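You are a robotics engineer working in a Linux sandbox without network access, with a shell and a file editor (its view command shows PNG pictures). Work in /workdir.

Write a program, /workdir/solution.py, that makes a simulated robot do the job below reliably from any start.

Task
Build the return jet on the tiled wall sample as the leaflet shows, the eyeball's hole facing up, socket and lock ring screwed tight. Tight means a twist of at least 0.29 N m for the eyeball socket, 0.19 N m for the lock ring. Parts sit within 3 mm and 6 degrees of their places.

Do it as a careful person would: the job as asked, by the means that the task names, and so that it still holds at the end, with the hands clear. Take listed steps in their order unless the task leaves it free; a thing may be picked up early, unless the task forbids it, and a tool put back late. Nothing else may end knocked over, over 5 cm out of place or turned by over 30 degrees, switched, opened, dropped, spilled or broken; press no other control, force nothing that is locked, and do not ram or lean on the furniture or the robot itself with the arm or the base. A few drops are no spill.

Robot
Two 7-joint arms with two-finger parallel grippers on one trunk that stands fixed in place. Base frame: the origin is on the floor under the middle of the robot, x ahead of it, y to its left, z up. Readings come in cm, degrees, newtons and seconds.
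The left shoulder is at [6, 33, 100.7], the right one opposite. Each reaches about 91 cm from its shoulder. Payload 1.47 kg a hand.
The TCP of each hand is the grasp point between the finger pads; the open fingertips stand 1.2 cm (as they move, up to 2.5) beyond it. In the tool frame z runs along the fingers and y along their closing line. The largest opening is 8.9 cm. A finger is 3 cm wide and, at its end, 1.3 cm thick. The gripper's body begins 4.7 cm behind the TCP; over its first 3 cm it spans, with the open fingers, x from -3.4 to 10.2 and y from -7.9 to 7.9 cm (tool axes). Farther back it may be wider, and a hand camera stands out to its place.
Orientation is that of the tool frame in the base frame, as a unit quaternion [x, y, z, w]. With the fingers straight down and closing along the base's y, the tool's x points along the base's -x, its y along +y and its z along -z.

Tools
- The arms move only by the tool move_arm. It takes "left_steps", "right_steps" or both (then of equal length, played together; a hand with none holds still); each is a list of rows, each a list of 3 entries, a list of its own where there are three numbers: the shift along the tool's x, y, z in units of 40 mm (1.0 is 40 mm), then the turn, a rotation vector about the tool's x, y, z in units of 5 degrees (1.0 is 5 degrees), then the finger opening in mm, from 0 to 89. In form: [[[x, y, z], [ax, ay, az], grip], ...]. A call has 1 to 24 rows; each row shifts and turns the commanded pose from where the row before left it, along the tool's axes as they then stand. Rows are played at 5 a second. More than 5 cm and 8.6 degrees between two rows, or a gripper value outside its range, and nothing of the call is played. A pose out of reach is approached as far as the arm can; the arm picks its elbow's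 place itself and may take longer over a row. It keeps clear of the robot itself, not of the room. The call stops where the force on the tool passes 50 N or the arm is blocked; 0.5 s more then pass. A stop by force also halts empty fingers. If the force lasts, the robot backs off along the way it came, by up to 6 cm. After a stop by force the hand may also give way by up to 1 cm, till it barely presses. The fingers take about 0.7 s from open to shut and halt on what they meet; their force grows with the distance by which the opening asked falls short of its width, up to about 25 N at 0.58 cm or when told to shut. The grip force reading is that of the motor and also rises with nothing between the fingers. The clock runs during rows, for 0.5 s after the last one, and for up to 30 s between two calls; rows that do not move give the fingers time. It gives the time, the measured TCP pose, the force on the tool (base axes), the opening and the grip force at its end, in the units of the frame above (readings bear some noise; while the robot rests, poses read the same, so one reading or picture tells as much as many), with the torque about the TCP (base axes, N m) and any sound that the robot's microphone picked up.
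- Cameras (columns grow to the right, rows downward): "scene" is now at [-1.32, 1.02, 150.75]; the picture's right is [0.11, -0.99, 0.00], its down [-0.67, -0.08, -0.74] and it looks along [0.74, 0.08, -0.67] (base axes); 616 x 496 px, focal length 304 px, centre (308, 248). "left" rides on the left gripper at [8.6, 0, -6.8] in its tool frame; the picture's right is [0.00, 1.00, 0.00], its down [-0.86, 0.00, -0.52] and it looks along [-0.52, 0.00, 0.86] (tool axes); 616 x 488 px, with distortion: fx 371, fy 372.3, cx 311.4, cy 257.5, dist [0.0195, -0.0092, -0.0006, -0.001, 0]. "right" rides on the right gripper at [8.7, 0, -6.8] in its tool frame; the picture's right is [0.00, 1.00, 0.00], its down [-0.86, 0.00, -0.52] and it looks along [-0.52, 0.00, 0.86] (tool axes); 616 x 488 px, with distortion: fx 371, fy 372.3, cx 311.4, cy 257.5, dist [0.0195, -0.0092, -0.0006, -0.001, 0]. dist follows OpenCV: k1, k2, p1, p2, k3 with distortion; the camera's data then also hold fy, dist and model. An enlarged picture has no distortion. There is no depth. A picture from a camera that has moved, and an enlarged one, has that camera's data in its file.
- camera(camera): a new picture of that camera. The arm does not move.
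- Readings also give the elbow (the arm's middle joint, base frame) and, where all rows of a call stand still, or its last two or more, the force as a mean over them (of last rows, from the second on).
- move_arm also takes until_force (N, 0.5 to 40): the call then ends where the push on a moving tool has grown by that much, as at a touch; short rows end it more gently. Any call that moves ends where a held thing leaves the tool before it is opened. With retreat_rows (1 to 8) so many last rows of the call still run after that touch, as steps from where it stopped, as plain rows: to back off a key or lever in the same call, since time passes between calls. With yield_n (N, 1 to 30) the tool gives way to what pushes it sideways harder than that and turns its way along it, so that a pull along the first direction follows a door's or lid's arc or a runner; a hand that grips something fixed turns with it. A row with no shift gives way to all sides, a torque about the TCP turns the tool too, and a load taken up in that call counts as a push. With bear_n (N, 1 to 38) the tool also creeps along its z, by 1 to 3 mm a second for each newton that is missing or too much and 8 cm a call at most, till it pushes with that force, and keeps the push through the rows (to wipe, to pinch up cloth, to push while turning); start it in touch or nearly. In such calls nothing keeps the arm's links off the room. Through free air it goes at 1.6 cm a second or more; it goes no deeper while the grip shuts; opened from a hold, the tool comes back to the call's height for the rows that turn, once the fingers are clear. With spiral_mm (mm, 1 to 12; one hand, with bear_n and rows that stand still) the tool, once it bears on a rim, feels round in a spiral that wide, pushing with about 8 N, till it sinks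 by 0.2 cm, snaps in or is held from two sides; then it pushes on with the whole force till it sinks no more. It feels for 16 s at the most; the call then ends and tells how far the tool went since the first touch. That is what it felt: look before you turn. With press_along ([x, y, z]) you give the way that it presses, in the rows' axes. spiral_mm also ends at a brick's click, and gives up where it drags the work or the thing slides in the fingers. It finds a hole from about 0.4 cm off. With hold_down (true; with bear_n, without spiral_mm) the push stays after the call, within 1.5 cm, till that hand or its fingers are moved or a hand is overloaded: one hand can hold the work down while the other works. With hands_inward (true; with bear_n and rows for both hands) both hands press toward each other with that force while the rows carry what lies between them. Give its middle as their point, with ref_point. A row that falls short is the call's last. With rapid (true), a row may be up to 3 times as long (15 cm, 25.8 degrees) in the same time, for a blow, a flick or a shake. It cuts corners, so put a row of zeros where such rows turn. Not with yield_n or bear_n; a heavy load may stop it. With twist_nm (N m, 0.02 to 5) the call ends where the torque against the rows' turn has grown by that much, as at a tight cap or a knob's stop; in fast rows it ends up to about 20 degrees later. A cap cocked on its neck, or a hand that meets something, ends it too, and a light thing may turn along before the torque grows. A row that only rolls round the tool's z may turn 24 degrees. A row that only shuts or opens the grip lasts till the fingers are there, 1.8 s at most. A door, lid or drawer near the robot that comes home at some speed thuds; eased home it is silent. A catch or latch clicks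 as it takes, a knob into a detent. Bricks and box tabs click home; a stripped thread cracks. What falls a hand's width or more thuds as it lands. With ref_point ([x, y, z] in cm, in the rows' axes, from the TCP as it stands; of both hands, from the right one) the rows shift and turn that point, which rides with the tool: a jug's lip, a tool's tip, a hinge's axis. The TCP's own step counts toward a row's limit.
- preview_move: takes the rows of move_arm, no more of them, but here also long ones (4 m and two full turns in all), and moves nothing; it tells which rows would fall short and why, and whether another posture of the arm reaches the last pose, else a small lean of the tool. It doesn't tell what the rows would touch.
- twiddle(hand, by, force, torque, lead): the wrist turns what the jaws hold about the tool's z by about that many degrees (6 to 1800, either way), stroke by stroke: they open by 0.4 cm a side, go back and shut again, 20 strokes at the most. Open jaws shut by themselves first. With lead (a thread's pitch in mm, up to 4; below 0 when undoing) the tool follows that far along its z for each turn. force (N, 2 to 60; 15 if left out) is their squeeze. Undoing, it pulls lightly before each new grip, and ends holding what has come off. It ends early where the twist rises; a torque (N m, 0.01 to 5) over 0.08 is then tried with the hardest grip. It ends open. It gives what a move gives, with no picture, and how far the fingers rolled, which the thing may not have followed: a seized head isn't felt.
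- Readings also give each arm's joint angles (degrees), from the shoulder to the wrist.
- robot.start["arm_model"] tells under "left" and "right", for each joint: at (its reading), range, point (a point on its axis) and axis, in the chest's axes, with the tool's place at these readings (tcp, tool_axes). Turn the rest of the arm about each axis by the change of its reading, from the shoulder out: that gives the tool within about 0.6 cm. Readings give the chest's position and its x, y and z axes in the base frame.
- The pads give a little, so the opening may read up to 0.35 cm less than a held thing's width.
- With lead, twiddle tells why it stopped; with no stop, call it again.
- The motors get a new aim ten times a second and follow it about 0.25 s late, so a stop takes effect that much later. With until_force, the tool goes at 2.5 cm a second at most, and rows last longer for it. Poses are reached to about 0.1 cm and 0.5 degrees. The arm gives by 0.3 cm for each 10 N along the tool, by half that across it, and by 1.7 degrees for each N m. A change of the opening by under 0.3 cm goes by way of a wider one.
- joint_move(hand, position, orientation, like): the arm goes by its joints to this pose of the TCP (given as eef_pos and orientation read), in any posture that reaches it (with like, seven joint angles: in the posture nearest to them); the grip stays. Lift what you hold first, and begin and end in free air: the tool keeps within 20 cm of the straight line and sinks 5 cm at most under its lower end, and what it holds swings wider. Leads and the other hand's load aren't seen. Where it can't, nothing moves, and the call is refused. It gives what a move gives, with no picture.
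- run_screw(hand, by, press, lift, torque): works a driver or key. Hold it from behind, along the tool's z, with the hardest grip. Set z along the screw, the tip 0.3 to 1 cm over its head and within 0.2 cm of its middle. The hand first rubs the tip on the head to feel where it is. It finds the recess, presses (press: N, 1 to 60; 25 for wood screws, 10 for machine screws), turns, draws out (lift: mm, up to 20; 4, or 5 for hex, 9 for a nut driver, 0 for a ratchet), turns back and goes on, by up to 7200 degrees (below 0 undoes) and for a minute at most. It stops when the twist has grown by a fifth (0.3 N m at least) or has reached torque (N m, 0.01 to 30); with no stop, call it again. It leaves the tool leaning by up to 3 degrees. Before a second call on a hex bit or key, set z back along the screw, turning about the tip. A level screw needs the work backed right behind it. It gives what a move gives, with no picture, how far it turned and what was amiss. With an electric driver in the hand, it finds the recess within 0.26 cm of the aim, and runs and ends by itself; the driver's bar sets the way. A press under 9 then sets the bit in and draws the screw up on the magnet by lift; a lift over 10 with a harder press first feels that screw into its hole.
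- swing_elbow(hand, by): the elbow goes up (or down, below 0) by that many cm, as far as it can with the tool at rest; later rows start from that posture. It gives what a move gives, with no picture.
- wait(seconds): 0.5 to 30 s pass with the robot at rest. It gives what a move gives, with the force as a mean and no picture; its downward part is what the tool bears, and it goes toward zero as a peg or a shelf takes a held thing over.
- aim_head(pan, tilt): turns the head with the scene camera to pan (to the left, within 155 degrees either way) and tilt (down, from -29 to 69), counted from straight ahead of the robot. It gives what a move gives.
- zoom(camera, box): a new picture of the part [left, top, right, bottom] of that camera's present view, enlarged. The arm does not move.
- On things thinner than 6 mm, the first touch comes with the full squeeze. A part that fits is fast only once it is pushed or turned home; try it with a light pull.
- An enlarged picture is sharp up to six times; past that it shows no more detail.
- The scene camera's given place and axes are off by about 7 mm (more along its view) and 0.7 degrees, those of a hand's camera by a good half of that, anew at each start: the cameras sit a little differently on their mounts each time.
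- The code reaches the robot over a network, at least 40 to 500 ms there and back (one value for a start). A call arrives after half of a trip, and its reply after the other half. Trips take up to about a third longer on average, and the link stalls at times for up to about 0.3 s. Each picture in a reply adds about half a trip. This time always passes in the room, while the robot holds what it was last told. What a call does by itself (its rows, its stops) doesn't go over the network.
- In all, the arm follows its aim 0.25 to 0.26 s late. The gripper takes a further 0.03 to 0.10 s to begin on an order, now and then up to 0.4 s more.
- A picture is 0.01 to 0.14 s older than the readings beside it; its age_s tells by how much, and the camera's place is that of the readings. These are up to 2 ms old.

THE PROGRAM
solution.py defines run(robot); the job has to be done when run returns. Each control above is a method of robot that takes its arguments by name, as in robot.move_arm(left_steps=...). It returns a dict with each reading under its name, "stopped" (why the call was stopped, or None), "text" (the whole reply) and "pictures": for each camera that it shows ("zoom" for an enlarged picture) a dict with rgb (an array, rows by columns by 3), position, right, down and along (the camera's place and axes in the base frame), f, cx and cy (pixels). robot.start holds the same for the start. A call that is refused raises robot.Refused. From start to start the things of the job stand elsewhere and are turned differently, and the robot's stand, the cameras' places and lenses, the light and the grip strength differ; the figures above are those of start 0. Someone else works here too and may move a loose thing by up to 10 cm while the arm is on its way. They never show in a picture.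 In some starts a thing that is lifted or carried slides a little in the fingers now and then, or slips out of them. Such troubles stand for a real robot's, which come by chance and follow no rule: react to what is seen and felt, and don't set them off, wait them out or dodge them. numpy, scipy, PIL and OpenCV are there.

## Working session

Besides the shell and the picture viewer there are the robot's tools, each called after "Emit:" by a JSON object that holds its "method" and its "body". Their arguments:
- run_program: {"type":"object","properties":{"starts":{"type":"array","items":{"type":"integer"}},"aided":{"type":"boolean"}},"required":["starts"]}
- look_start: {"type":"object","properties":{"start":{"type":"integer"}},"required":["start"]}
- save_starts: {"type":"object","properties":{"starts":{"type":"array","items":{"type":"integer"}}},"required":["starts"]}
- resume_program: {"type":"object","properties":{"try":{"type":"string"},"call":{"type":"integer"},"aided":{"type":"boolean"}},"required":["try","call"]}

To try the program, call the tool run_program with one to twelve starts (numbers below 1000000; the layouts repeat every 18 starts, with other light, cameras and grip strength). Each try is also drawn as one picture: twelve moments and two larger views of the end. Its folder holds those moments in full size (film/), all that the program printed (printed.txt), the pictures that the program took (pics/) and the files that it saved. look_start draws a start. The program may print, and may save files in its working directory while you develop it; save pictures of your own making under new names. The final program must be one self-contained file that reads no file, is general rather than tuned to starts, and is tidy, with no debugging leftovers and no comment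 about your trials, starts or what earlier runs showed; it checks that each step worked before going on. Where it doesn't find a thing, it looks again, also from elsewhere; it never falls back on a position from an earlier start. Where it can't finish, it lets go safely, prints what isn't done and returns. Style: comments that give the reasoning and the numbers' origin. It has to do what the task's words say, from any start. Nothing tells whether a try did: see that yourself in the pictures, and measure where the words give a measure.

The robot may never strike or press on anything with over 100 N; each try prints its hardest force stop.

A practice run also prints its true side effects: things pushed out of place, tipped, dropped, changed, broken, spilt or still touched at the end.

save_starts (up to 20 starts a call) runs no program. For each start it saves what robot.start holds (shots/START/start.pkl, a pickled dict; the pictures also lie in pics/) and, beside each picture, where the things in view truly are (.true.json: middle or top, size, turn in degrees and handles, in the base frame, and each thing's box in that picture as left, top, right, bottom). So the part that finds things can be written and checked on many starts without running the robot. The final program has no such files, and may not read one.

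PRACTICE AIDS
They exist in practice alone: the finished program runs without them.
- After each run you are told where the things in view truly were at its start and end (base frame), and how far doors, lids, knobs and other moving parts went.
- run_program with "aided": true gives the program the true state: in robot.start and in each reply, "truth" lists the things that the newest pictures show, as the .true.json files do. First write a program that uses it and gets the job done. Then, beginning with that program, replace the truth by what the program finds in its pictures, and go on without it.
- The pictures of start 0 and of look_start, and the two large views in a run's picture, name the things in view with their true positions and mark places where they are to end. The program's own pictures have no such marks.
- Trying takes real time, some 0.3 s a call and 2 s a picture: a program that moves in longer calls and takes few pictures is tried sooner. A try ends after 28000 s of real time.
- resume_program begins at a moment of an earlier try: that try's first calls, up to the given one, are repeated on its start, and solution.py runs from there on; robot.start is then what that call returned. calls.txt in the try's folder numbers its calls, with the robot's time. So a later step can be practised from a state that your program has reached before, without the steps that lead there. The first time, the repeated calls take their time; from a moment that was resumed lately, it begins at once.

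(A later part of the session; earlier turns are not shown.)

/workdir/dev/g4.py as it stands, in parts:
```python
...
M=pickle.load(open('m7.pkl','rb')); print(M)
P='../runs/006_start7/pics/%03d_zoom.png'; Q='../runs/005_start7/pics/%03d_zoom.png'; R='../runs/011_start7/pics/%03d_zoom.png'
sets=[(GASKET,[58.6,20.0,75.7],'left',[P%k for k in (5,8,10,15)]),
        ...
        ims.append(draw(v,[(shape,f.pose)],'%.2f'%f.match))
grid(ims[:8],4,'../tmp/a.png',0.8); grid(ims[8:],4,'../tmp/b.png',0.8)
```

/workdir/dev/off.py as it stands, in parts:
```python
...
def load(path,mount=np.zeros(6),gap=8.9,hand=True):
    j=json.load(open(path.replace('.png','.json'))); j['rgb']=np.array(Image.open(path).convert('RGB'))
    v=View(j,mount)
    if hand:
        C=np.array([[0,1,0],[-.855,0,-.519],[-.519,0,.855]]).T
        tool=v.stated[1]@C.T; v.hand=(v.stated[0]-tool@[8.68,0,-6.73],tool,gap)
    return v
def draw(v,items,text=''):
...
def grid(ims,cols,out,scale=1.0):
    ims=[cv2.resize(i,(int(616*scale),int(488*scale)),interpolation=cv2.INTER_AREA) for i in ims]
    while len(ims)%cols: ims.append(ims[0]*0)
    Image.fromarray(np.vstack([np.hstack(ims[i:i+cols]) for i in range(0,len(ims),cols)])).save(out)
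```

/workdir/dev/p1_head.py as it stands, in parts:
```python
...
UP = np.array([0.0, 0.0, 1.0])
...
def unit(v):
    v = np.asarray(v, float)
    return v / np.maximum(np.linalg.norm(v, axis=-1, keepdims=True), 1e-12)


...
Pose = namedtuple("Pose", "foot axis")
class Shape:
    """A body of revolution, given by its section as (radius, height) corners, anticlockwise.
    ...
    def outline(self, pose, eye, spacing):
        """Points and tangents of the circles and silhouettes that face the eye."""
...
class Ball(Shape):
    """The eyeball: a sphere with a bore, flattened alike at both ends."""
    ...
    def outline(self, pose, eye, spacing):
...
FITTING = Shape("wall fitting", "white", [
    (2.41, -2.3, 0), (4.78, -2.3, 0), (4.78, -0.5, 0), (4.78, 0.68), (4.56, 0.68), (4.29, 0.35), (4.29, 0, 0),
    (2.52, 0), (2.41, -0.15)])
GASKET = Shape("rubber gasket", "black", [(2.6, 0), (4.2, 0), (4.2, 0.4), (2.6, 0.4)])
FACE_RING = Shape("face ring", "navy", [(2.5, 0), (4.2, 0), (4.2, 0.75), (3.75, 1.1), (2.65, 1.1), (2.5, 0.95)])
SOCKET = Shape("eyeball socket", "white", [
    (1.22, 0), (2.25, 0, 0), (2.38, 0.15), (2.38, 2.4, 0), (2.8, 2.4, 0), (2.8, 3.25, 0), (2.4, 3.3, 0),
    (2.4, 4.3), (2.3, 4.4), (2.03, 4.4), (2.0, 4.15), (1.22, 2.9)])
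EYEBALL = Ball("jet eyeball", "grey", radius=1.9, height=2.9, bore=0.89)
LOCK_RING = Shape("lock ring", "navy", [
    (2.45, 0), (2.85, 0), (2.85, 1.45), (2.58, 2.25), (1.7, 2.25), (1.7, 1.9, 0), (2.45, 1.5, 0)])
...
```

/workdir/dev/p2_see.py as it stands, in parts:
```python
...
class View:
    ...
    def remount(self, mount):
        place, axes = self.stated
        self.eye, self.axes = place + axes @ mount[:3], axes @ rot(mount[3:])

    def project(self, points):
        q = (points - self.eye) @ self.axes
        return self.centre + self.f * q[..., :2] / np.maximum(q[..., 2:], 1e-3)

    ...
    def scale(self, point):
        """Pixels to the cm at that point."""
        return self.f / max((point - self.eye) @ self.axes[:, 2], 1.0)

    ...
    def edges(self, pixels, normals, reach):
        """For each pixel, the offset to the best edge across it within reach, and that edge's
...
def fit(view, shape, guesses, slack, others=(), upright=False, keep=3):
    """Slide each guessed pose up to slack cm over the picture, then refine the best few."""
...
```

View /workdir/tmp/a.png

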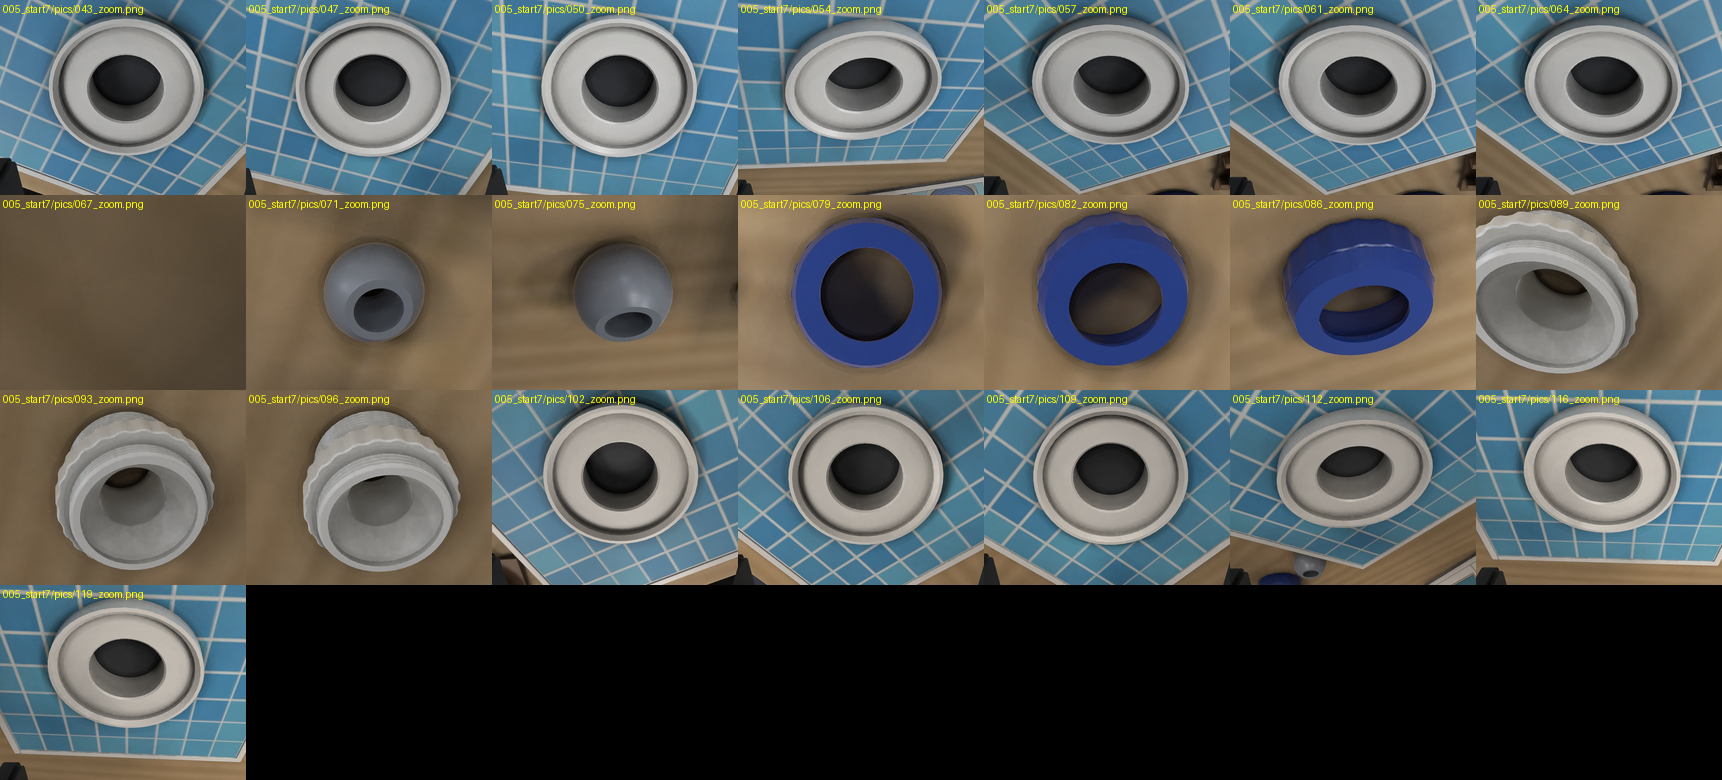

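```bash
cd /workdir/dev && cat > ba.py <<'EOF'
from off import *
from scipy.optimize import least_squares
M=pickle.load(open('m7.pkl','rb'))
P='../runs/006_start7/pics/%03d_zoom.png'; Q='../runs/005_start7/pics/%03d_zoom.png'; R='../runs/011_start7/pics/%03d_zoom.png'
SOCKET = Shape("eyeball socket", "white", [
    (1.22, 0), (2.1, 0, 0), (2.25, 0.25), (2.3, 2.4, 0), (2.8, 2.4, 0), (2.8, 3.25, 0), (2.35, 3.3, 0),
    (2.37, 4.25), (2.26, 4.4), (2.0, 4.4), (1.97, 4.15), (1.2, 2.9)])
sets=[(FITTING,[65.5,0,78.3],[('right',Q%k) for k in (43,47,50,54,57,61,64)]+[('left',Q%k) for k in (102,106,109,112,116,119)]),
(GASKET,[58.6,20.0,75.7],[('left',P%k) for k in (5,8,10,15)]),
(FACE_RING,[71.1,24.8,74],[('left',P%k) for k in (38,41,44,50,56)]),
(SOCKET,[57.8,-22.1,74],[('right',p) for p in [Q%k for k in (89,93,96)]+[P%80]]),
(EYEBALL,[73,-15.7,74],[('right',p) for p in [Q%k for k in (71,75)]+[R%145]]),
(LOCK_RING,[74.2,-24.5,74],[('right',p) for p in [Q%k for k in (79,82,86)]+[R%171]])]
views=[(i,h,load(p,M[h])) for i,(s,f,ps) in enumerate(sets) for h,p in ps]
secs=[s.section.copy() for s,_,_ in sets]; secs0=[s.copy() for s in secs]; shapes=[s for s,_,_ in sets]
feet=[np.array(f,float) for _,f,_ in sets]; feet0=[f.copy() for f in feet]
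ball=np.array([1.9,2.9,0.89])
off=[np.zeros(3) for _ in views]
def mk(i):
    s=shapes[i]
    if s.name=='jet eyeball': return Ball(s.name,s.colour,*ball)
    return Shape(s.name,s.colour,[tuple(c) if k else (*c,0) for c,k in zip(secs[i],s.sharp)])
for it,reach in enumerate((0.1,0.07,0.05,0.04,0.04)):
    obs=[]
    for j,(i,h,v) in enumerate(views):
        v.remount(M[h]); s=mk(i); pose=Pose(feet[i]+off[j],UP)
        if it==0:
            pose=fit(v,s,[pose],0.6,upright=True).pose
        pts,px,n=v.outline(s,pose,spacing=0.15); o,c=v.edges(px,n,max(2,reach*v.scale(pose.foot)))
        loc=pts-pose.foot; r=np.hypot(loc[:,0],loc[:,1]); d=np.hypot(r[:,None]-s.section[:,0],loc[:,2:]-s.section[:,1])
        k=d.argmin(1); circ=(d.min(1)<1e-4)&s.sharp[k]; good=c>2.0
        if s.name!='jet eyeball': good&=circ
        obs.append((k[good],circ[good],np.arctan2(loc[good,1],loc[good,0]),(px+n*o[:,None])[good],n[good],np.clip(c[good]/6,0,1)**.5))
    def pack(): return np.concatenate([M['right'],M['left'],ball]+[f[:2] for f in feet]+[s.ravel() for s in secs]+off)
    def unpack(x):
        m={'right':x[:6],'left':x[6:12]}; b=x[12:15]; p=15; ff=[];ss=[]
        for f in feet: ff.append(np.r_[x[p:p+2],f[2]]); p+=2
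        for s in secs: ss.append(x[p:p+s.size].reshape(-1,2)); p+=s.size
        return m,b,ff,ss,list(x[p:].reshape(-1,3))
    def res(x,split=False):
        m,b,ff,ss,oo=unpack(x); out=[]
        for (i,h,v),(k,circ,phi,e,n,w),o in zip(views,obs,oo):
            v.remount(m[h]); S=ss[i]; foot=ff[i]+o
            if shapes[i].name=='jet eyeball':
                rr=np.sqrt(b[0]**2-b[1]**2/4); S=S.copy(); S[0]=b[2],0; S[1]=rr,0; S[-2]=rr,b[1]; S[-1]=b[2],b[1]
            p=np.c_[S[k,0]*np.cos(phi),S[k,0]*np.sin(phi),S[k,1]]+foot
            r=((v.project(p)-e)*n).sum(1)/v.scale(foot)
            if shapes[i].name=='jet eyeball':
                rays=unit(np.c_[(e-v.centre)/v.f,np.ones(len(e))]@v.axes.T); c=foot+[0,0,b[1]/2]-v.eye
                r=np.where(circ,r,np.linalg.norm(np.cross(rays,c),axis=1)-b[0])
            out.append(r*w/0.02)
        if split: return out
        out+=[np.r_[m['right'],m['left']]/0.4,(b-[1.9,2.9,.89])/0.03]+[(f-f0)/0.005 for f,f0 in zip(ff,feet0)]+[((s-s0)/np.where(s0==0,0.001,0.03)).ravel() for s,s0 in zip(ss,secs0)]+[o/0.004 for o in oo]
        return np.concatenate(out)
    x=least_squares(res,pack(),loss='soft_l1',max_nfev=8).x
    M,ball,feet,secs,off=unpack(x)
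    print(it,M,ball,np.median(abs(np.concatenate(res(x,True))))*0.02,flush=True)
for s,sec,f,f0 in zip(shapes,secs,feet,feet0): print(s.name,f-f0,[tuple(np.round(c,2).tolist())+(() if k else (0,)) for c,k in zip(sec,s.sharp)])
for (i,h,v),o in zip(views,off): print(shapes[i].name,h,o)
pickle.dump(M,open('m7b.pkl','wb'))
ims=[]
for (i,h,v),o in zip(views,off):
    v.remount(M[h]); ims.append(draw(v,[(mk(i),Pose(feet[i]+o,UP))]))
grid([ims[k] for k in (0,3,13,15,17,19,22,23,25,26,30,32)],4,'../tmp/a.png',0.8)
EOF
time python ba.py
```

```text
0 {'right': array([-0.262,  0.219, -0.253,  0.556,  0.122, -0.54 ]), 'left': array([-0.111,  0.128, -0.34 , -0.244, -0.438,  0.234])} [1.893 2.889 0.893] 0.00469755202437528
1 {'right': array([-0.203,  0.198, -0.283,  0.512, -0.063, -0.356]), 'left': array([-0.128,  0.101, -0.352, -0.301, -0.383,  0.158])} [1.896 2.896 0.894] 0.0038031221425330747
2 {'right': array([-0.198,  0.2  , -0.279,  0.515, -0.08 , -0.345]), 'left': array([-0.13 ,  0.102, -0.346, -0.3  , -0.377,  0.152])} [1.896 2.895 0.894] 0.0036304325003865563
3 {'right': array([-0.196,  0.2  , -0.278,  0.516, -0.086, -0.341]), 'left': array([-0.13 ,  0.102, -0.346, -0.299, -0.375,  0.149])} [1.896 2.896 0.894] 0.003517018505104476
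4 {'right': array([-0.144,  0.203, -0.279,  0.523, -0.267, -0.155]), 'left': array([-0.164,  0.108, -0.343, -0.285, -0.276,  0.039])} [1.897 2.896 0.894] 0.003293716526522006
wall fitting [-0.003 -0.008  0.   ] [(2.41, -2.3, 0), (4.78, -2.3, 0), (4.78, -0.5, 0), (4.8, 0.69), (4.57, 0.69), (4.29, 0.38), (4.29, 0.0, 0), (2.54, 0.0), (2.42, -0.13)]
rubber gasket [-0.051 -0.066  0.   ] [(2.58, -0.0), (4.17, 0.0), (4.17, 0.31), (2.57, 0.31)]
face ring [ 0.028 -0.104  0.   ] [(2.49, 0.0), (4.18, 0.0), (4.19, 0.71), (3.8, 1.02), (2.68, 1.02), (2.48, 0.81)]
eyeball socket [0.023 0.01  0.   ] [(1.2, -0.0), (2.1, 0.0, 0), (2.33, 0.28), (2.3, 2.4, 0), (2.8, 2.4, 0), (2.8, 3.25, 0), (2.35, 3.3, 0), (2.38, 4.24), (2.28, 4.38), (2.01, 4.38), (2.02, 4.11), (1.22, 2.99)]
jet eyeball [-0.074  0.025  0.   ] [(0.89, -0.0), (1.23, 0.0), (1.51, 0.3, 0), (1.72, 0.65, 0), (1.86, 1.04, 0), (1.9, 1.45, 0), (1.86, 1.86, 0), (1.72, 2.25, 0), (1.51, 2.6, 0), (1.23, 2.9), (0.89, 2.9)]
lock ring [-0.03  -0.005  0.   ] [(2.49, 0.0), (2.85, -0.0), (2.84, 1.4), (2.6, 2.2), (1.71, 2.21), (1.7, 1.9, 0), (2.45, 1.5, 0)]
wall fitting right [ 0.004  0.038 -0.038]
wall fitting right [-0.001  0.035 -0.01 ]
wall fitting right [0.013 0.014 0.03 ]
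wall fitting right [-0.032  0.028 -0.001]
wall fitting right [0.002 0.006 0.005]
wall fitting right [0.005 0.001 0.003]
wall fitting right [0.005 0.001 0.002]
wall fitting left [-0.01  -0.067 -0.032]
wall fitting left [ 0.022 -0.063 -0.026]
wall fitting left [-0.018 -0.054  0.001]
wall fitting left [-0.    -0.063  0.001]
wall fitting left [-0.009 -0.069  0.012]
wall fitting left [-0.016 -0.082  0.02 ]
rubber gasket left [ 0.002 -0.005  0.001]
rubber gasket left [-0.001  0.008 -0.005]
rubber gasket left [ 0.    -0.     0.031]
rubber gasket left [-0.018 -0.006 -0.003]
face ring left [ 0.007 -0.01   0.016]
face ring left [-0.006  0.001 -0.003]
face ring left [ 0.027 -0.003  0.047]
face ring left [ 0.005  0.003 -0.01 ]
face ring left [-0.04  -0.001  0.004]
eyeball socket right [-0.001  0.008 -0.003]
eyeball socket right [ 0.    -0.005  0.002]
eyeball socket right [ 0.003  0.025 -0.01 ]
eyeball socket right [ 0.002 -0.002  0.007]
jet eyeball right [-0.002 -0.004  0.001]
jet eyeball right [-0.015  0.004 -0.034]
jet eyeball right [ 0.004  0.006 -0.023]
lock ring right [ 0.001  0.029 -0.001]
lock ring right [-0.001 -0.    -0.002]
lock ring right [ 0.    -0.002  0.009]
lock ring right [-0.005 -0.022  0.008]
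real	1m9.917s
user	1m21.507s
sys	0m1.951s
```

View /workdir/tmp/a.png

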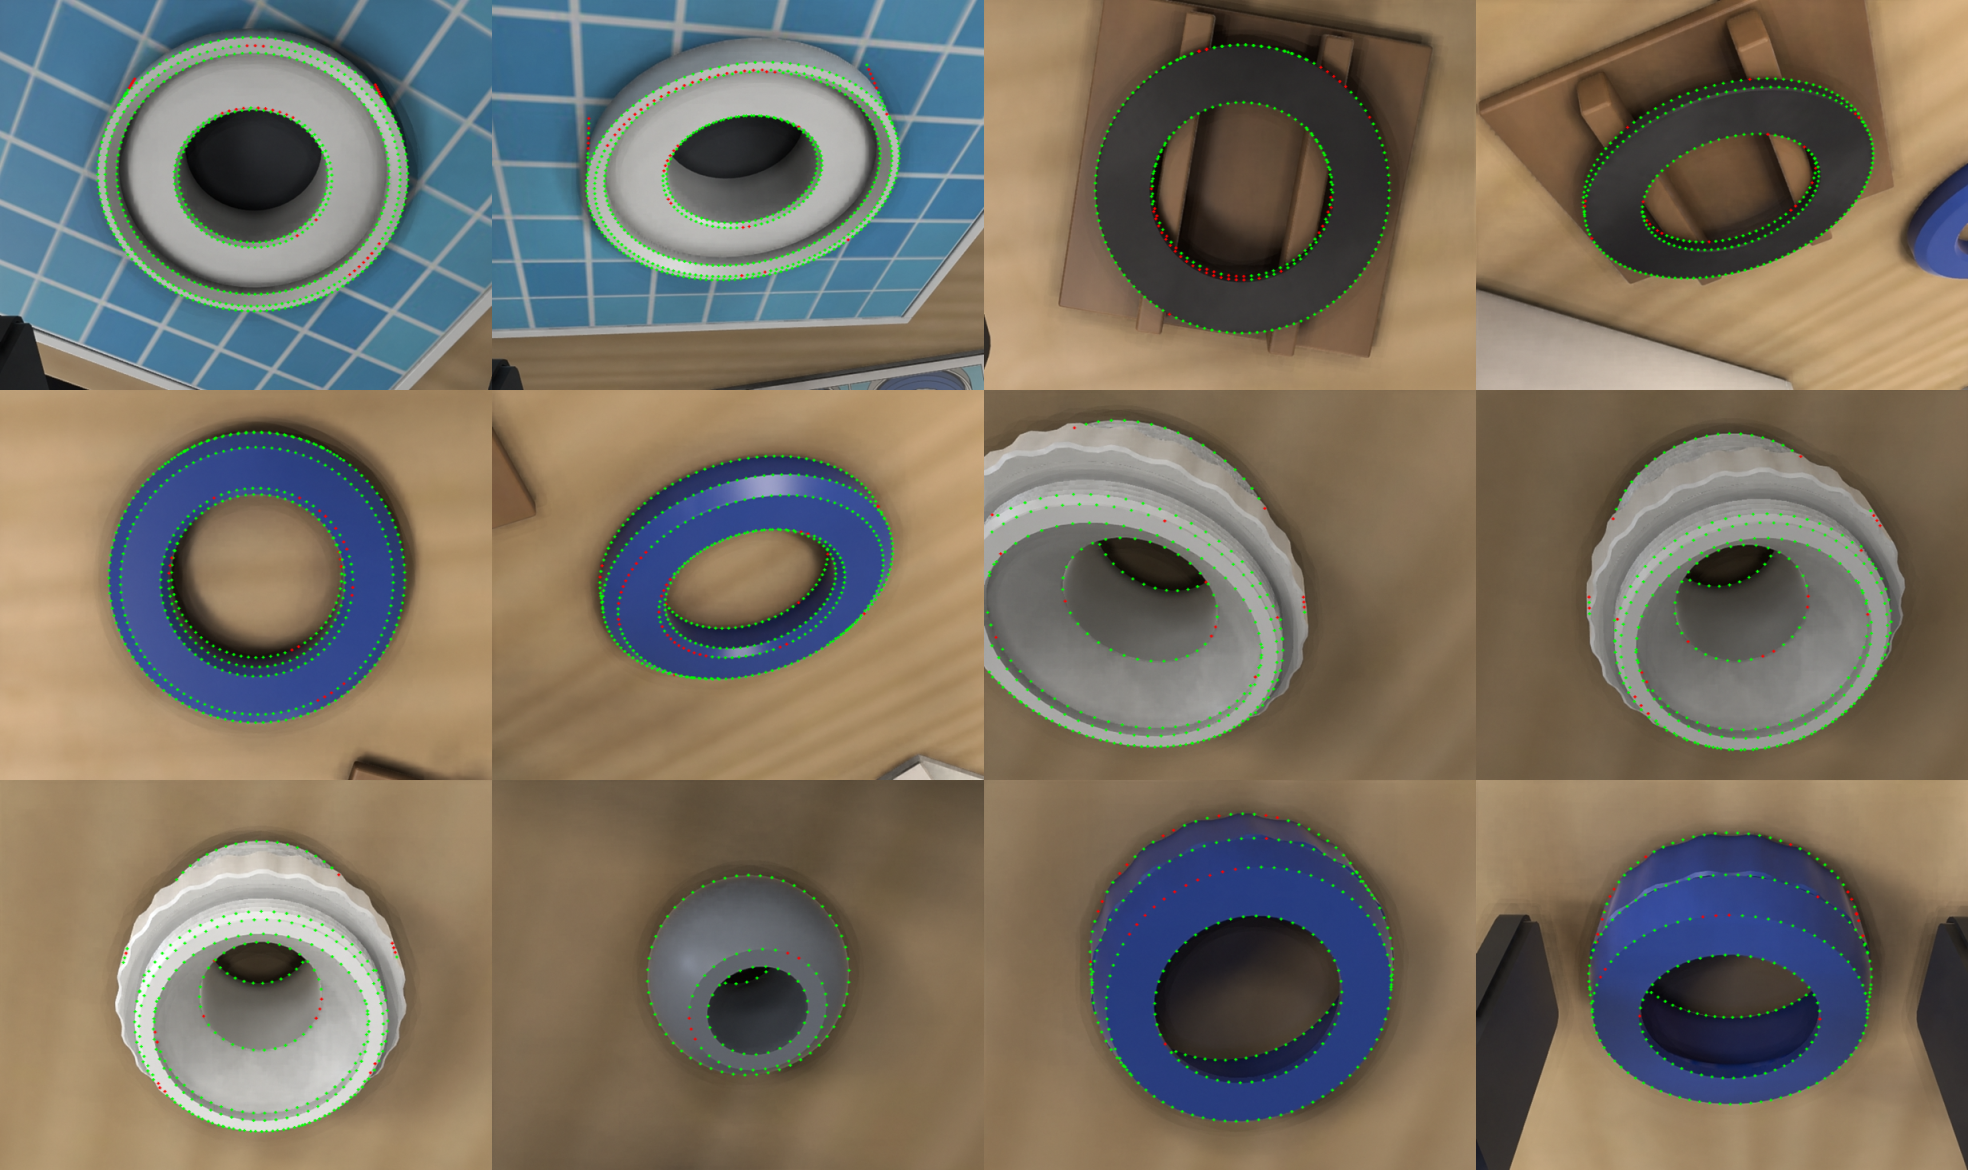

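```bash
cd /workdir && cat dev/e4.py dev/e6.py dev/e7.py; for r in 008 009 010 011; do echo == $r; cut -c1-330 runs/${r}_start7/printed.txt | tail -32; done
```

```text
def run(robot):
    L=Arm(robot,'left'); R=Arm(robot,'right'); F=np.array([65.5,0,79]); n='eyeball socket'
    for tq in (0.08,0.15,0.2,0.3,0.3,0.4,0.5,0.6,0.8,1.0,1.3,2.0):
        R.last=robot.twiddle(hand='right',by=200 if tq<0.1 else 90,force=12,torque=tq,lead=2.5); print(tq,R.pos,extra(R.last))
        T=truth(R.snap(F,5.5)); print('    ',[(k,T[k]['centre'],T[k]['yaw']) for k in (n,'tiled wall sample')])
def run(robot):
    L=Arm(robot,'left'); R=Arm(robot,'right'); F=np.array([65.5,0,79]); n='eyeball socket'
    def meas(tag,k=10):
        S=[]
        for i in range(k):
            R.last=robot.wait(seconds=0.5); S.append(R.get('ft_torque')+R.get('wrist_force'))
        S=np.array(S); T=truth(R.snap(F,5.5))
        print(tag,'hand %.1f'%R.angles()[0],'sock',T[n]['yaw'],'base',T['tiled wall sample']['yaw'],'T',S.mean(0)[:3].round(2),'sd',S.std(0)[:3].round(2),'F',S.mean(0)[3:].round(1),'gap',R.get('finger_gap'),R.get('grip_force'))
    R.grip=70
    R.go([65.5,-0.05,82.2],tol=0.05); R.show(); R.set_grip(0); meas('grip')
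    R.play([[[0,0,0],[0,0,-0.4],0]]*12); meas('loose')
    for i in range(16):
        R.play([[[0,0,0],[0,0,0.2],0]]*2); meas('step',8)
def run(robot):
    L=Arm(robot,'left'); R=Arm(robot,'right'); F=np.array([65.5,0,81]); n='lock ring'
    def meas(tag,k=10):
        S=[]
        for i in range(k):
            R.last=robot.wait(seconds=0.5); S.append(R.get('ft_torque')+R.get('wrist_force'))
        S=np.array(S); T=truth(R.snap(F,5.5))
        print(tag,'hand %.1f'%R.angles()[0],'ring',T[n]['yaw'],'sock',T['eyeball socket']['yaw'],'base',T['tiled wall sample']['yaw'],'T',S.mean(0)[:3].round(2),'sd',S.std(0)[:3].round(2),'F',S.mean(0)[3:].round(1),'gap',R.get('finger_gap'),R.get('grip_force'))
    R.last=robot.wait(seconds=0.5)
    R.grip=70
    R.go([65.5,-0.05,83.3],tol=0.05); R.show(); R.set_grip(0); meas('grip',5)
    R.play([[[0,0,0],[0,0,-0.4],0]]*18); meas('loose',5)
    for i in range(16):
        R.play([[[0,0,0],[0,0,0.4],0]]*2); print(extra(R.last),end=''); meas('step',6)
== 008
turn r [65.45 -0.09 82.34] yaw 239.1 [-0.5  0.4] F [-2.3, -5.9, 2.0] T [0.14, 0.39, 0.07] gap 5.7 27.9 q3,7 -10 -34 
turn r [65.39 -0.01 82.26] yaw 179.3 [-0.1  0. ] F [-2.5, -3.1, 1.1] T [0.15, 0.04, 0.0] gap 5.7 28.0 q3,7 -19 22 
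turn r [65.43  0.1  82.25] yaw 119.2 [-0.3 -0.1] F [0.1, -1.8, 0.3] T [0.22, -0.47, -0.06] gap 5.7 27.7 q3,7 -31 78 stopped in row 4 (right hand): the torque grew by the amount asked; cp is now the measured one
   TRUTH eyeball socket [65.5, 0.0, 79.6] [77.4, 81.8] yaw -105.0 tilt 0
   TRUTH tiled wall sample [65.5, 0.0, 76.5] [74.0, 79.0] yaw -90.0 tilt 0
creep r [65.43  0.11 82.22] yaw 116.2 [-0.2 -0.1] F [-0.4, 0.4, 1.6] T [-0.23, 0.43, 0.06] gap 5.7 27.6 q3,7 -31 81 
creep r [65.43  0.11 82.2 ] yaw 113.5 [-0.2 -0.1] F [3.4, -0.2, -0.1] T [0.0, 0.08, 0.19] gap 5.7 27.1 q3,7 -32 83 
creep r [65.44  0.12 82.22] yaw 110.5 [-0.3 -0.1] F [2.4, -0.1, 0.0] T [0.06, 0.06, 0.27] gap 5.7 27.7 q3,7 -32 86 
creep r [65.44  0.13 82.24] yaw 107.8 [-0.3 -0.1] F [1.5, 0.9, 0.2] T [-0.1, 0.31, 0.29] gap 5.7 27.8 q3,7 -32 89 
creep r [65.45  0.12 82.25] yaw 104.4 [-0.3 -0. ] F [2.2, 0.6, -0.2] T [-0.12, 0.25, 0.27] gap 5.7 27.0 q3,7 -33 92 
creep r [65.45  0.13 82.25] yaw 101.3 [-0.1 -0.2] F [3.4, 1.3, -0.7] T [-0.08, 0.3, 0.0] gap 5.62 26.4 q3,7 -33 95 
creep r [65.45  0.16 82.25] yaw 99.0 [-0.1 -0.2] F [3.1, 2.3, 0.3] T [-0.03, 0.46, 0.28] gap 5.62 26.2 q3,7 -34 97 
creep r [65.48  0.12 82.23] yaw 95.8 [-0.2 -0.1] F [0.9, 1.5, 0.1] T [0.09, -0.46, 0.21] gap 5.62 25.5 q3,7 -34 100 
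creep r [65.48  0.12 82.21] yaw 93.1 [-0.2 -0.1] F [1.0, 0.1, 1.3] T [-0.01, 0.55, 0.49] gap 5.62 26.0 q3,7 -34 103 
creep r [65.48  0.12 82.21] yaw 90.1 [-0.2 -0.1] F [2.7, 2.2, -0.1] T [0.1, 0.39, 0.45] gap 5.64 26.9 q3,7 -35 106 
creep r [65.49  0.05 82.25] yaw 86.9 [-0.2 -0.1] F [-3.3, -1.3, 0.0] T [-0.07, -0.36, 0.46] gap 5.69 27.3 q3,7 -35 108 
creep r [65.49  0.12 82.24] yaw 83.9 [-0.2 -0.1] F [-0.8, 0.4, -0.3] T [-0.08, -0.45, 0.26] gap 5.69 27.9 q3,7 -36 112 
creep r [65.5   0.16 82.23] yaw 80.8 [-0.1 -0.2] F [4.6, 0.6, -0.3] T [0.07, 0.35, 0.26] gap 5.69 28.1 q3,7 -36 114 
creep r [65.5   0.13 82.24] yaw 77.3 [-0.  -0.2] F [6.5, 1.5, 0.6] T [0.11, -0.16, 0.06] gap 5.69 27.6 q3,7 -36 118 
creep r [65.5   0.11 82.23] yaw 74.5 [-0.2 -0.5] F [4.1, 0.3, 2.3] T [0.05, 0.33, 0.05] gap 5.64 26.7 q3,7 -37 120 
creep r [65.5   0.08 82.21] yaw 71.4 [-0.3 -0.2] F [4.4, 1.3, 0.0] T [0.16, 0.48, 0.1] gap 5.58 26.0 q3,7 -37 123 
creep r [65.5   0.08 82.2 ] yaw 68.9 [-0.2 -0.3] F [4.2, 0.1, -0.5] T [-0.1, -0.5, 0.19] gap 5.58 25.9 q3,7 -38 126 
creep r [65.51  0.11 82.2 ] yaw 66.2 [-0.3 -0.4] F [2.7, 0.7, 0.2] T [0.02, 0.01, 0.71] gap 5.61 26.7 q3,7 -38 128 
creep r [65.53  0.11 82.2 ] yaw 63.1 [-0.4 -0.2] F [3.4, -0.8, 0.4] T [0.07, 0.15, 0.6] gap 5.71 27.3 q3,7 -38 131 
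creep r [65.5   0.08 82.2 ] yaw 59.9 [-0.4 -0.4] F [5.8, 0.2, 0.0] T [0.02, 0.07, 0.21] gap 5.71 27.7 q3,7 -39 134 
creep r [65.47  0.01 82.21] yaw 56.8 [-0.5 -0.4] F [3.5, -1.4, -0.6] T [0.17, 0.28, 0.32] gap 5.71 27.1 q3,7 -39 137 
creep r [65.5   0.06 82.26] yaw 53.5 [-0.3 -0.2] F [5.6, -0.9, -0.1] T [0.2, 0.31, 0.16] gap 5.71 27.2 q3,7 -40 140 
creep r [65.47  0.03 82.27] yaw 50.4 [-0.3 -0.4] F [4.3, -1.5, 0.9] T [0.21, 0.33, 0.06] gap 5.64 26.3 q3,7 -40 143 
creep r [65.46  0.01 82.29] yaw 47.5 [-0.5 -0.1] F [4.8, -2.4, -0.2] T [0.11, 0.2, 0.18] gap 5.59 25.9 q3,7 -40 146 
creep r [65.44  0.01 82.29] yaw 45.4 [-0.5 -0.2] F [2.9, -1.9, 1.4] T [0.24, 0.22, 0.52] gap 5.59 25.5 q3,7 -41 148 
   TRUTH eyeball socket [65.5, 0.0, 79.6] [77.4, 81.8] yaw -122.0 tilt 0
   TRUTH tiled wall sample [65.5, 0.0, 76.5] [74.0, 79.0] yaw -90.0 tilt 0
== 009
back r [65.42  0.   82.72] yaw 269.4 [0.1 0.4] F [0.6, -0.1, -0.3] T [0.0, 0.01, 0.04] gap 6.36 0.1 q3,7 -4 -62 
tw r [65.34  0.04 82.56] yaw 88.9 [ 0.2 -0. ] F [-0.4, -0.2, 0.3] T [0.01, 0.03, -0.04] gap 7.04 0.1 q3,7 -24 110 fingers rolled: 360.0 | strokes: 3
fingers rolled: 360.0 | strokes: 3 186.6 ['stopped', 'text', 'time', 'chest position', 'chest axes', 'head pan, tilt', 'fingers rolled', 'strokes', 'truth', 'pictures']
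   TRUTH eyeball socket [65.5, 0.0, 79.9] [77.7, 82.1] yaw 13.0 tilt 0
   TRUTH tiled wall sample [65.5, 0.0, 76.5] [74.0, 79.0] yaw -90.0 tilt 0
tw r [65.46  0.02 82.43] yaw 89.0 [ 0.4 -0.4] F [-0.3, 0.2, 0.2] T [-0.01, 0.01, -0.01] gap 7.04 0.2 q3,7 -19 112 fingers rolled: 360.0 | strokes: 3
fingers rolled: 360.0 | strokes: 3 214.6 ['stopped', 'text', 'time', 'chest position', 'chest axes', 'head pan, tilt', 'fingers rolled', 'strokes', 'truth', 'pictures']
   TRUTH eyeball socket [65.5, 0.0, 79.7] [77.5, 81.9] yaw 13.0 tilt 0
   TRUTH tiled wall sample [65.5, 0.0, 76.5] [74.0, 79.0] yaw -90.0 tilt 0
tw r [65.51 -0.06 82.3 ] yaw 192.2 [ 0.4 -0.3] F [0.5, -0.3, 0.3] T [-0.02, -0.02, -0.03] gap 7.02 0.1 q3,7 2 17 fingers rolled: 129.0 | strokes: 3 | stopped: the twist at the wrist rose to the torque asked for
fingers rolled: 129.0 | strokes: 3 | stopped: the twist at the wrist rose to the torque asked for 238.1 ['stopped', 'text', 'time', 'chest position', 'chest axes', 'head pan, tilt', 'fingers rolled', 'strokes', 'truth', 'pictures']
   TRUTH eyeball socket [65.5, 0.0, 79.6] [77.4, 81.8] yaw -123.0 tilt 0
   TRUTH tiled wall sample [65.5, 0.0, 76.5] [74.0, 79.0] yaw -90.0 tilt 0
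tw r [65.47 -0.06 82.35] yaw 180.3 [ 0.2 -0.6] F [0.2, -0.1, -0.6] T [0.02, 0.01, 0.01] gap 7.14 0.1 q3,7 -1 28 fingers rolled: 1.0 | strokes: 2 | stopped: the twist at the wrist rose to the torque asked for
fingers rolled: 1.0 | strokes: 2 | stopped: the twist at the wrist rose to the torque asked for 251.0 ['stopped', 'text', 'time', 'chest position', 'chest axes', 'head pan, tilt', 'fingers rolled', 'strokes', 'truth', 'pictures']
   TRUTH eyeball socket [65.5, -0.1, 79.6] [77.4, 81.8] yaw -123.0 tilt 0
   TRUTH tiled wall sample [65.5, -0.1, 76.5] [74.0, 79.0] yaw -90.0 tilt 0
== 010
0.08 [65.49 -0.02 82.42] fingers rolled: 102.0 | strokes: 3 | stopped: the twist at the wrist rose to the torque asked for
     [('eyeball socket', [65.5, 0.0, 79.6], -117.0), ('tiled wall sample', [65.5, 0.0, 76.5], -90.0)]
0.15 [65.5  -0.02 82.44] fingers rolled: 0.0 | strokes: 2 | stopped: the twist at the wrist rose to the torque asked for
     [('eyeball socket', [65.5, 0.0, 79.6], -120.0), ('tiled wall sample', [65.5, 0.0, 76.5], -90.0)]
0.2 [65.49 -0.01 82.46] fingers rolled: 0.0 | strokes: 2 | stopped: the twist at the wrist rose to the torque asked for
     [('eyeball socket', [65.5, 0.0, 79.6], -121.0), ('tiled wall sample', [65.5, 0.0, 76.5], -90.0)]
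0.3 [65.51 -0.   82.48] fingers rolled: 0.0 | strokes: 2 | stopped: the twist at the wrist rose to the torque asked for
     [('eyeball socket', [65.5, 0.0, 79.6], -121.0), ('tiled wall sample', [65.5, 0.0, 76.5], -90.0)]
0.3 [65.53 -0.01 82.5 ] fingers rolled: 1.0 | strokes: 2 | stopped: the twist at the wrist rose to the torque asked for
     [('eyeball socket', [65.5, 0.0, 79.6], -121.0), ('tiled wall sample', [65.5, 0.0, 76.5], -90.0)]
0.4 [65.52 -0.02 82.52] fingers rolled: 1.0 | strokes: 2 | stopped: the twist at the wrist rose to the torque asked for
     [('eyeball socket', [65.5, 0.0, 79.6], -121.0), ('tiled wall sample', [65.5, 0.0, 76.5], -90.0)]
0.5 [65.52 -0.01 82.54] fingers rolled: 1.0 | strokes: 2 | stopped: the twist at the wrist rose to the torque asked for
     [('eyeball socket', [65.5, 0.0, 79.6], -121.0), ('tiled wall sample', [65.5, 0.0, 76.5], -90.0)]
0.6 [65.47 -0.13 82.54] fingers rolled: 90.0 | strokes: 3
     [('eyeball socket', [65.5, 0.0, 79.6], -122.0), ('tiled wall sample', [65.5, 0.0, 76.5], -90.0)]
0.8 [65.46 -0.05 82.6 ] fingers rolled: 90.0 | strokes: 3
     [('eyeball socket', [65.4, 0.0, 79.6], -123.0), ('tiled wall sample', [65.4, 0.0, 76.5], -90.0)]
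1.0 [65.59  0.01 82.63] fingers rolled: 90.0 | strokes: 2
     [('eyeball socket', [65.5, 0.0, 79.6], -124.0), ('tiled wall sample', [65.5, 0.0, 76.5], -91.0)]
1.3 [65.46 -0.05 82.71] fingers rolled: 90.0 | strokes: 2
     [('eyeball socket', [65.5, 0.0, 79.6], -125.0), ('tiled wall sample', [65.5, 0.0, 76.5], -91.0)]
2.0 [65.57 -0.05 82.85] fingers rolled: 90.0 | strokes: 2
     [('eyeball socket', [65.4, 0.0, 79.6], -127.0), ('tiled wall sample', [65.4, 0.0, 76.5], -93.0)]
== 011
0.08 [65.49 -0.06 83.52] fingers rolled: 270.0 | strokes: 3
   TRUTH lock ring [65.5, -0.1, 82.2] [81.1, 83.4] yaw 146.0 tilt 0
   TRUTH jet eyeball [65.5, -0.1, 82.0] [80.3, 83.6] yaw -90.0 tilt 6
   TRUTH eyeball socket [65.5, -0.1, 79.6] [77.4, 81.8] yaw -124.0 tilt 0
0.08 [65.46 -0.01 83.38] fingers rolled: 270.0 | strokes: 3
   TRUTH lock ring [65.5, -0.1, 82.1] [81.0, 83.2] yaw -124.0 tilt 0
   TRUTH jet eyeball [65.5, -0.1, 82.0] [80.3, 83.6] yaw -90.0 tilt 6
   TRUTH eyeball socket [65.5, -0.1, 79.6] [77.4, 81.8] yaw -124.0 tilt 0
0.08 [65.51 -0.06 83.38] fingers rolled: 53.0 | strokes: 3 | stopped: the twist at the wrist rose to the torque asked for
   TRUTH lock ring [65.5, -0.1, 82.0] [80.9, 83.2] yaw 163.0 tilt 0
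   TRUTH jet eyeball [65.5, -0.1, 82.0] [80.3, 83.6] yaw -90.0 tilt 6
   TRUTH eyeball socket [65.5, -0.1, 79.6] [77.4, 81.8] yaw -124.0 tilt 0
0.08 [65.52 -0.05 83.41] fingers rolled: 0.0 | strokes: 2 | stopped: the twist at the wrist rose to the torque asked for
   TRUTH lock ring [65.5, -0.1, 82.0] [80.9, 83.2] yaw 161.0 tilt 0
   TRUTH jet eyeball [65.5, -0.1, 82.0] [80.3, 83.6] yaw -90.0 tilt 6
   TRUTH eyeball socket [65.5, -0.1, 79.6] [77.4, 81.8] yaw -124.0 tilt 0
0.15 [65.53 -0.06 83.43] fingers rolled: 1.0 | strokes: 2 | stopped: the twist at the wrist rose to the torque asked for
   TRUTH lock ring [65.5, -0.1, 82.0] [80.9, 83.2] yaw 160.0 tilt 0
   TRUTH jet eyeball [65.5, -0.1, 82.0] [80.3, 83.6] yaw -90.0 tilt 6
   TRUTH eyeball socket [65.5, -0.1, 79.6] [77.4, 81.8] yaw -124.0 tilt 0
0.2 [65.54 -0.07 83.46] fingers rolled: 2.0 | strokes: 2 | stopped: the twist at the wrist rose to the torque asked for
   TRUTH lock ring [65.5, -0.1, 82.0] [80.9, 83.2] yaw 157.0 tilt 0
   TRUTH jet eyeball [65.5, -0.1, 82.0] [80.3, 83.6] yaw -90.0 tilt 6
   TRUTH eyeball socket [65.5, -0.1, 79.6] [77.4, 81.8] yaw -124.0 tilt 0
0.3 [65.53 -0.05 83.51] fingers rolled: 2.0 | strokes: 2 | stopped: the twist at the wrist rose to the torque asked for
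   TRUTH lock ring [65.5, -0.1, 82.0] [80.9, 83.2] yaw 150.0 tilt 0
   TRUTH jet eyeball [65.5, -0.1, 82.0] [80.3, 83.6] yaw -90.0 tilt 6
   TRUTH eyeball socket [65.5, -0.1, 79.6] [77.4, 81.8] yaw -124.0 tilt 0
0.4 [65.55 -0.06 83.53] fingers rolled: 1.0 | strokes: 2 | stopped: the twist at the wrist rose to the torque asked for
   TRUTH lock ring [65.5, -0.1, 82.0] [80.9, 83.2] yaw 146.0 tilt 0
   TRUTH jet eyeball [65.5, -0.1, 82.0] [80.3, 83.6] yaw -90.0 tilt 6
   TRUTH eyeball socket [65.5, -0.1, 79.6] [77.4, 81.8] yaw -124.0 tilt 0
```

```bash
cd /workdir && for r in 012 013; do echo == $r; cut -c1-220 runs/${r}_start7/printed.txt | tail -60; done; ls runs/013_start7 runs/011_start7
```

```text
== 012
 r [65.52  0.04 82.25] yaw 193.7 [-0.1  0.1] F [-0.5, -0.6, 0.6] T [0.04, -0.02, 0.02] gap 6.99 0.0 q3,7 2 16 
grip hand 193.8 sock -124.0 base -90.0 T [0.06 0.04 0.15] sd [0.19 0.07 0.18] F [ 0.3 -0.   0.1] gap 5.68 28.0
loose hand 217.4 sock -123.0 base -90.0 T [0.06 0.03 0.06] sd [0.28 0.17 0.29] F [-0.4 -0.5 -0.1] gap 5.68 27.8
step hand 215.6 sock -124.0 base -90.0 T [-0.02  0.01  0.11] sd [0.21 0.13 0.28] F [ 0.5 -0.2 -0. ] gap 5.68 28.2
step hand 213.6 sock -124.0 base -90.0 T [0.15 0.09 0.28] sd [0.2  0.13 0.27] F [ 0.1 -0.6 -0.2] gap 5.68 28.4
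step hand 211.4 sock -124.0 base -90.0 T [-0.02 -0.01 -0.12] sd [0.25 0.15 0.25] F [ 0.1  0.1 -0.2] gap 5.68 26.7
step hand 209.5 sock -124.0 base -90.0 T [0.14 0.09 0.08] sd [0.19 0.13 0.21] F [ 0.2 -0.3 -3.4] gap 5.68 27.8
step hand 207.1 sock -124.0 base -90.0 T [-0.08 -0.06 -0.24] sd [0.23 0.17 0.23] F [ 0.2  0.8 -0. ] gap 5.64 27.1
step hand 205.2 sock -123.0 base -90.0 T [0.09 0.05 0.03] sd [0.23 0.16 0.15] F [ 0.1  0.3 -0.1] gap 5.64 26.1
step hand 203.5 sock -123.0 base -90.0 T [ 0.02 -0.04  0.11] sd [0.11 0.09 0.17] F [-0.1 -0.4 -0.7] gap 5.61 25.8
step hand 201.9 sock -124.0 base -90.0 T [-0.01 -0.04  0.36] sd [0.15 0.05 0.2 ] F [ 0.7  0.4 -1.1] gap 5.61 25.6
step hand 200.0 sock -124.0 base -90.0 T [-0.01 -0.01  0.44] sd [0.32 0.07 0.24] F [0.5 0.1 0.2] gap 5.61 26.3
step hand 197.9 sock -125.0 base -90.0 T [0.11 0.   0.35] sd [0.3  0.06 0.26] F [ 0.  -0.4  0.1] gap 5.66 27.1
step hand 196.1 sock -125.0 base -90.0 T [-0.12 -0.04  0.38] sd [0.17 0.04 0.23] F [ 0.3 -0.5  2.5] gap 5.66 27.5
step hand 194.3 sock -125.0 base -90.0 T [-0.03 -0.02  0.34] sd [0.17 0.05 0.21] F [-0.2 -0.5  2.9] gap 5.66 27.5
step hand 191.8 sock -125.0 base -90.0 T [ 0.01 -0.02  0.17] sd [0.19 0.06 0.18] F [-0.4 -0.8  2.6] gap 5.66 27.3
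step hand 190.0 sock -126.0 base -90.0 T [ 0.05 -0.    0.22] sd [0.2  0.07 0.18] F [-0.1 -0.5  2.5] gap 5.66 28.4
step hand 187.5 sock -126.0 base -90.0 T [-0.18 -0.01  0.14] sd [0.31 0.06 0.27] F [-0.7  0.2  0.1] gap 5.66 27.6
step hand 185.2 sock -126.0 base -90.0 T [0.09 0.02 0.16] sd [0.29 0.02 0.26] F [-0.3 -0.2  0. ] gap 5.66 27.1
== 013
 r [65.5  -0.06 83.3 ] yaw 179.8 [-0.2  0. ] F [0.1, 1.3, -0.3] T [-0.03, 0.01, 0.02] gap 7.0 0.2 q3,7 2 30 
grip hand 179.8 ring 147.0 sock -124.0 base -90.0 T [ 0.01 -0.01  0.  ] sd [0.01 0.03 0.02] F [-0.2 -0.3  0.1] gap 5.64 27.8
loose hand 215.7 ring -178.0 sock -124.0 base -90.0 T [ 0.    0.01 -0.02] sd [0.02 0.03 0.03] F [-0.1 -0.4  2.5] gap 5.64 27.6
step hand 212.3 ring 179.0 sock -124.0 base -90.0 T [-0.01 -0.    0.03] sd [0.02 0.02 0.01] F [-3.3 -0.6  2.9] gap 5.64 27.5
step hand 208.2 ring 175.0 sock -124.0 base -90.0 T [ 0.01 -0.02  0.03] sd [0.02 0.01 0.01] F [-0.4  0.1  0.1] gap 5.64 27.8
step hand 204.0 ring 171.0 sock -124.0 base -90.0 T [0.02 0.   0.08] sd [0.01 0.02 0.02] F [-3.2 -1.2  0.8] gap 5.64 27.6
step hand 200.1 ring 167.0 sock -124.0 base -90.0 T [ 0.02 -0.01  0.14] sd [0.01 0.01 0.03] F [-3.  -1.3  0.6] gap 5.64 27.3
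step hand 196.1 ring 163.0 sock -124.0 base -90.0 T [0.03 0.   0.19] sd [0.02 0.02 0.02] F [-1.7 -2.   0.6] gap 5.64 28.0
step hand 192.2 ring 159.0 sock -124.0 base -90.0 T [0.05 0.02 0.22] sd [0.01 0.   0.03] F [-2.2 -1.9  0.6] gap 5.64 28.0
step hand 188.0 ring 155.0 sock -124.0 base -90.0 T [0.03 0.   0.22] sd [0.03 0.02 0.03] F [-1.4 -3.2  0.3] gap 5.64 27.7
step hand 184.4 ring 151.0 sock -124.0 base -90.0 T [0.   0.01 0.27] sd [0.02 0.03 0.04] F [ 0.1 -0.4 -0.1] gap 5.64 28.3
step hand 180.5 ring 147.0 sock -124.0 base -90.0 T [-0.02 -0.01  0.24] sd [0.02 0.02 0.04] F [0.1 0.3 0. ] gap 5.64 27.2
step hand 176.7 ring 145.0 sock -125.0 base -90.0 T [-0.01 -0.    0.64] sd [0.02 0.02 0.16] F [ 0.1 -0.2  0.3] gap 5.68 27.7
step hand 172.5 ring 144.0 sock -126.0 base -90.0 T [ 0.02 -0.01  0.53] sd [0.02 0.02 0.13] F [-0.8 -0.8 -0. ] gap 5.71 27.8
step hand 168.6 ring 143.0 sock -126.0 base -90.0 T [0.   0.   0.46] sd [0.03 0.01 0.1 ] F [ 0.  -0.6 -0.4] gap 5.77 27.5
step hand 164.5 ring 143.0 sock -127.0 base -90.0 T [ 0.05 -0.02  0.36] sd [0.03 0.01 0.04] F [-0.1 -0.9 -0.2] gap 5.77 28.1
step hand 160.5 ring 143.0 sock -127.0 base -90.0 T [ 0.02 -0.02  0.31] sd [0.02 0.02 0.05] F [ 0.2 -0.4  0.1] gap 5.7 27.8
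step hand 156.2 ring 143.0 sock -127.0 base -90.0 T [-0.14  0.04  0.16] sd [0.08 0.03 0.04] F [ 1.1  1.1 -0. ] gap 5.67 27.8
step hand 152.6 ring 142.0 sock -127.0 base -90.0 T [-0.11  0.06  0.46] sd [0.06 0.03 0.12] F [ 1.5 -2.5  0.4] gap 5.64 27.3
runs/011_start7:
calls.txt
film
film.png
pics
printed.txt
solution.py

runs/013_start7:
calls.txt
film
film.png
pics
printed.txt
solution.py
```

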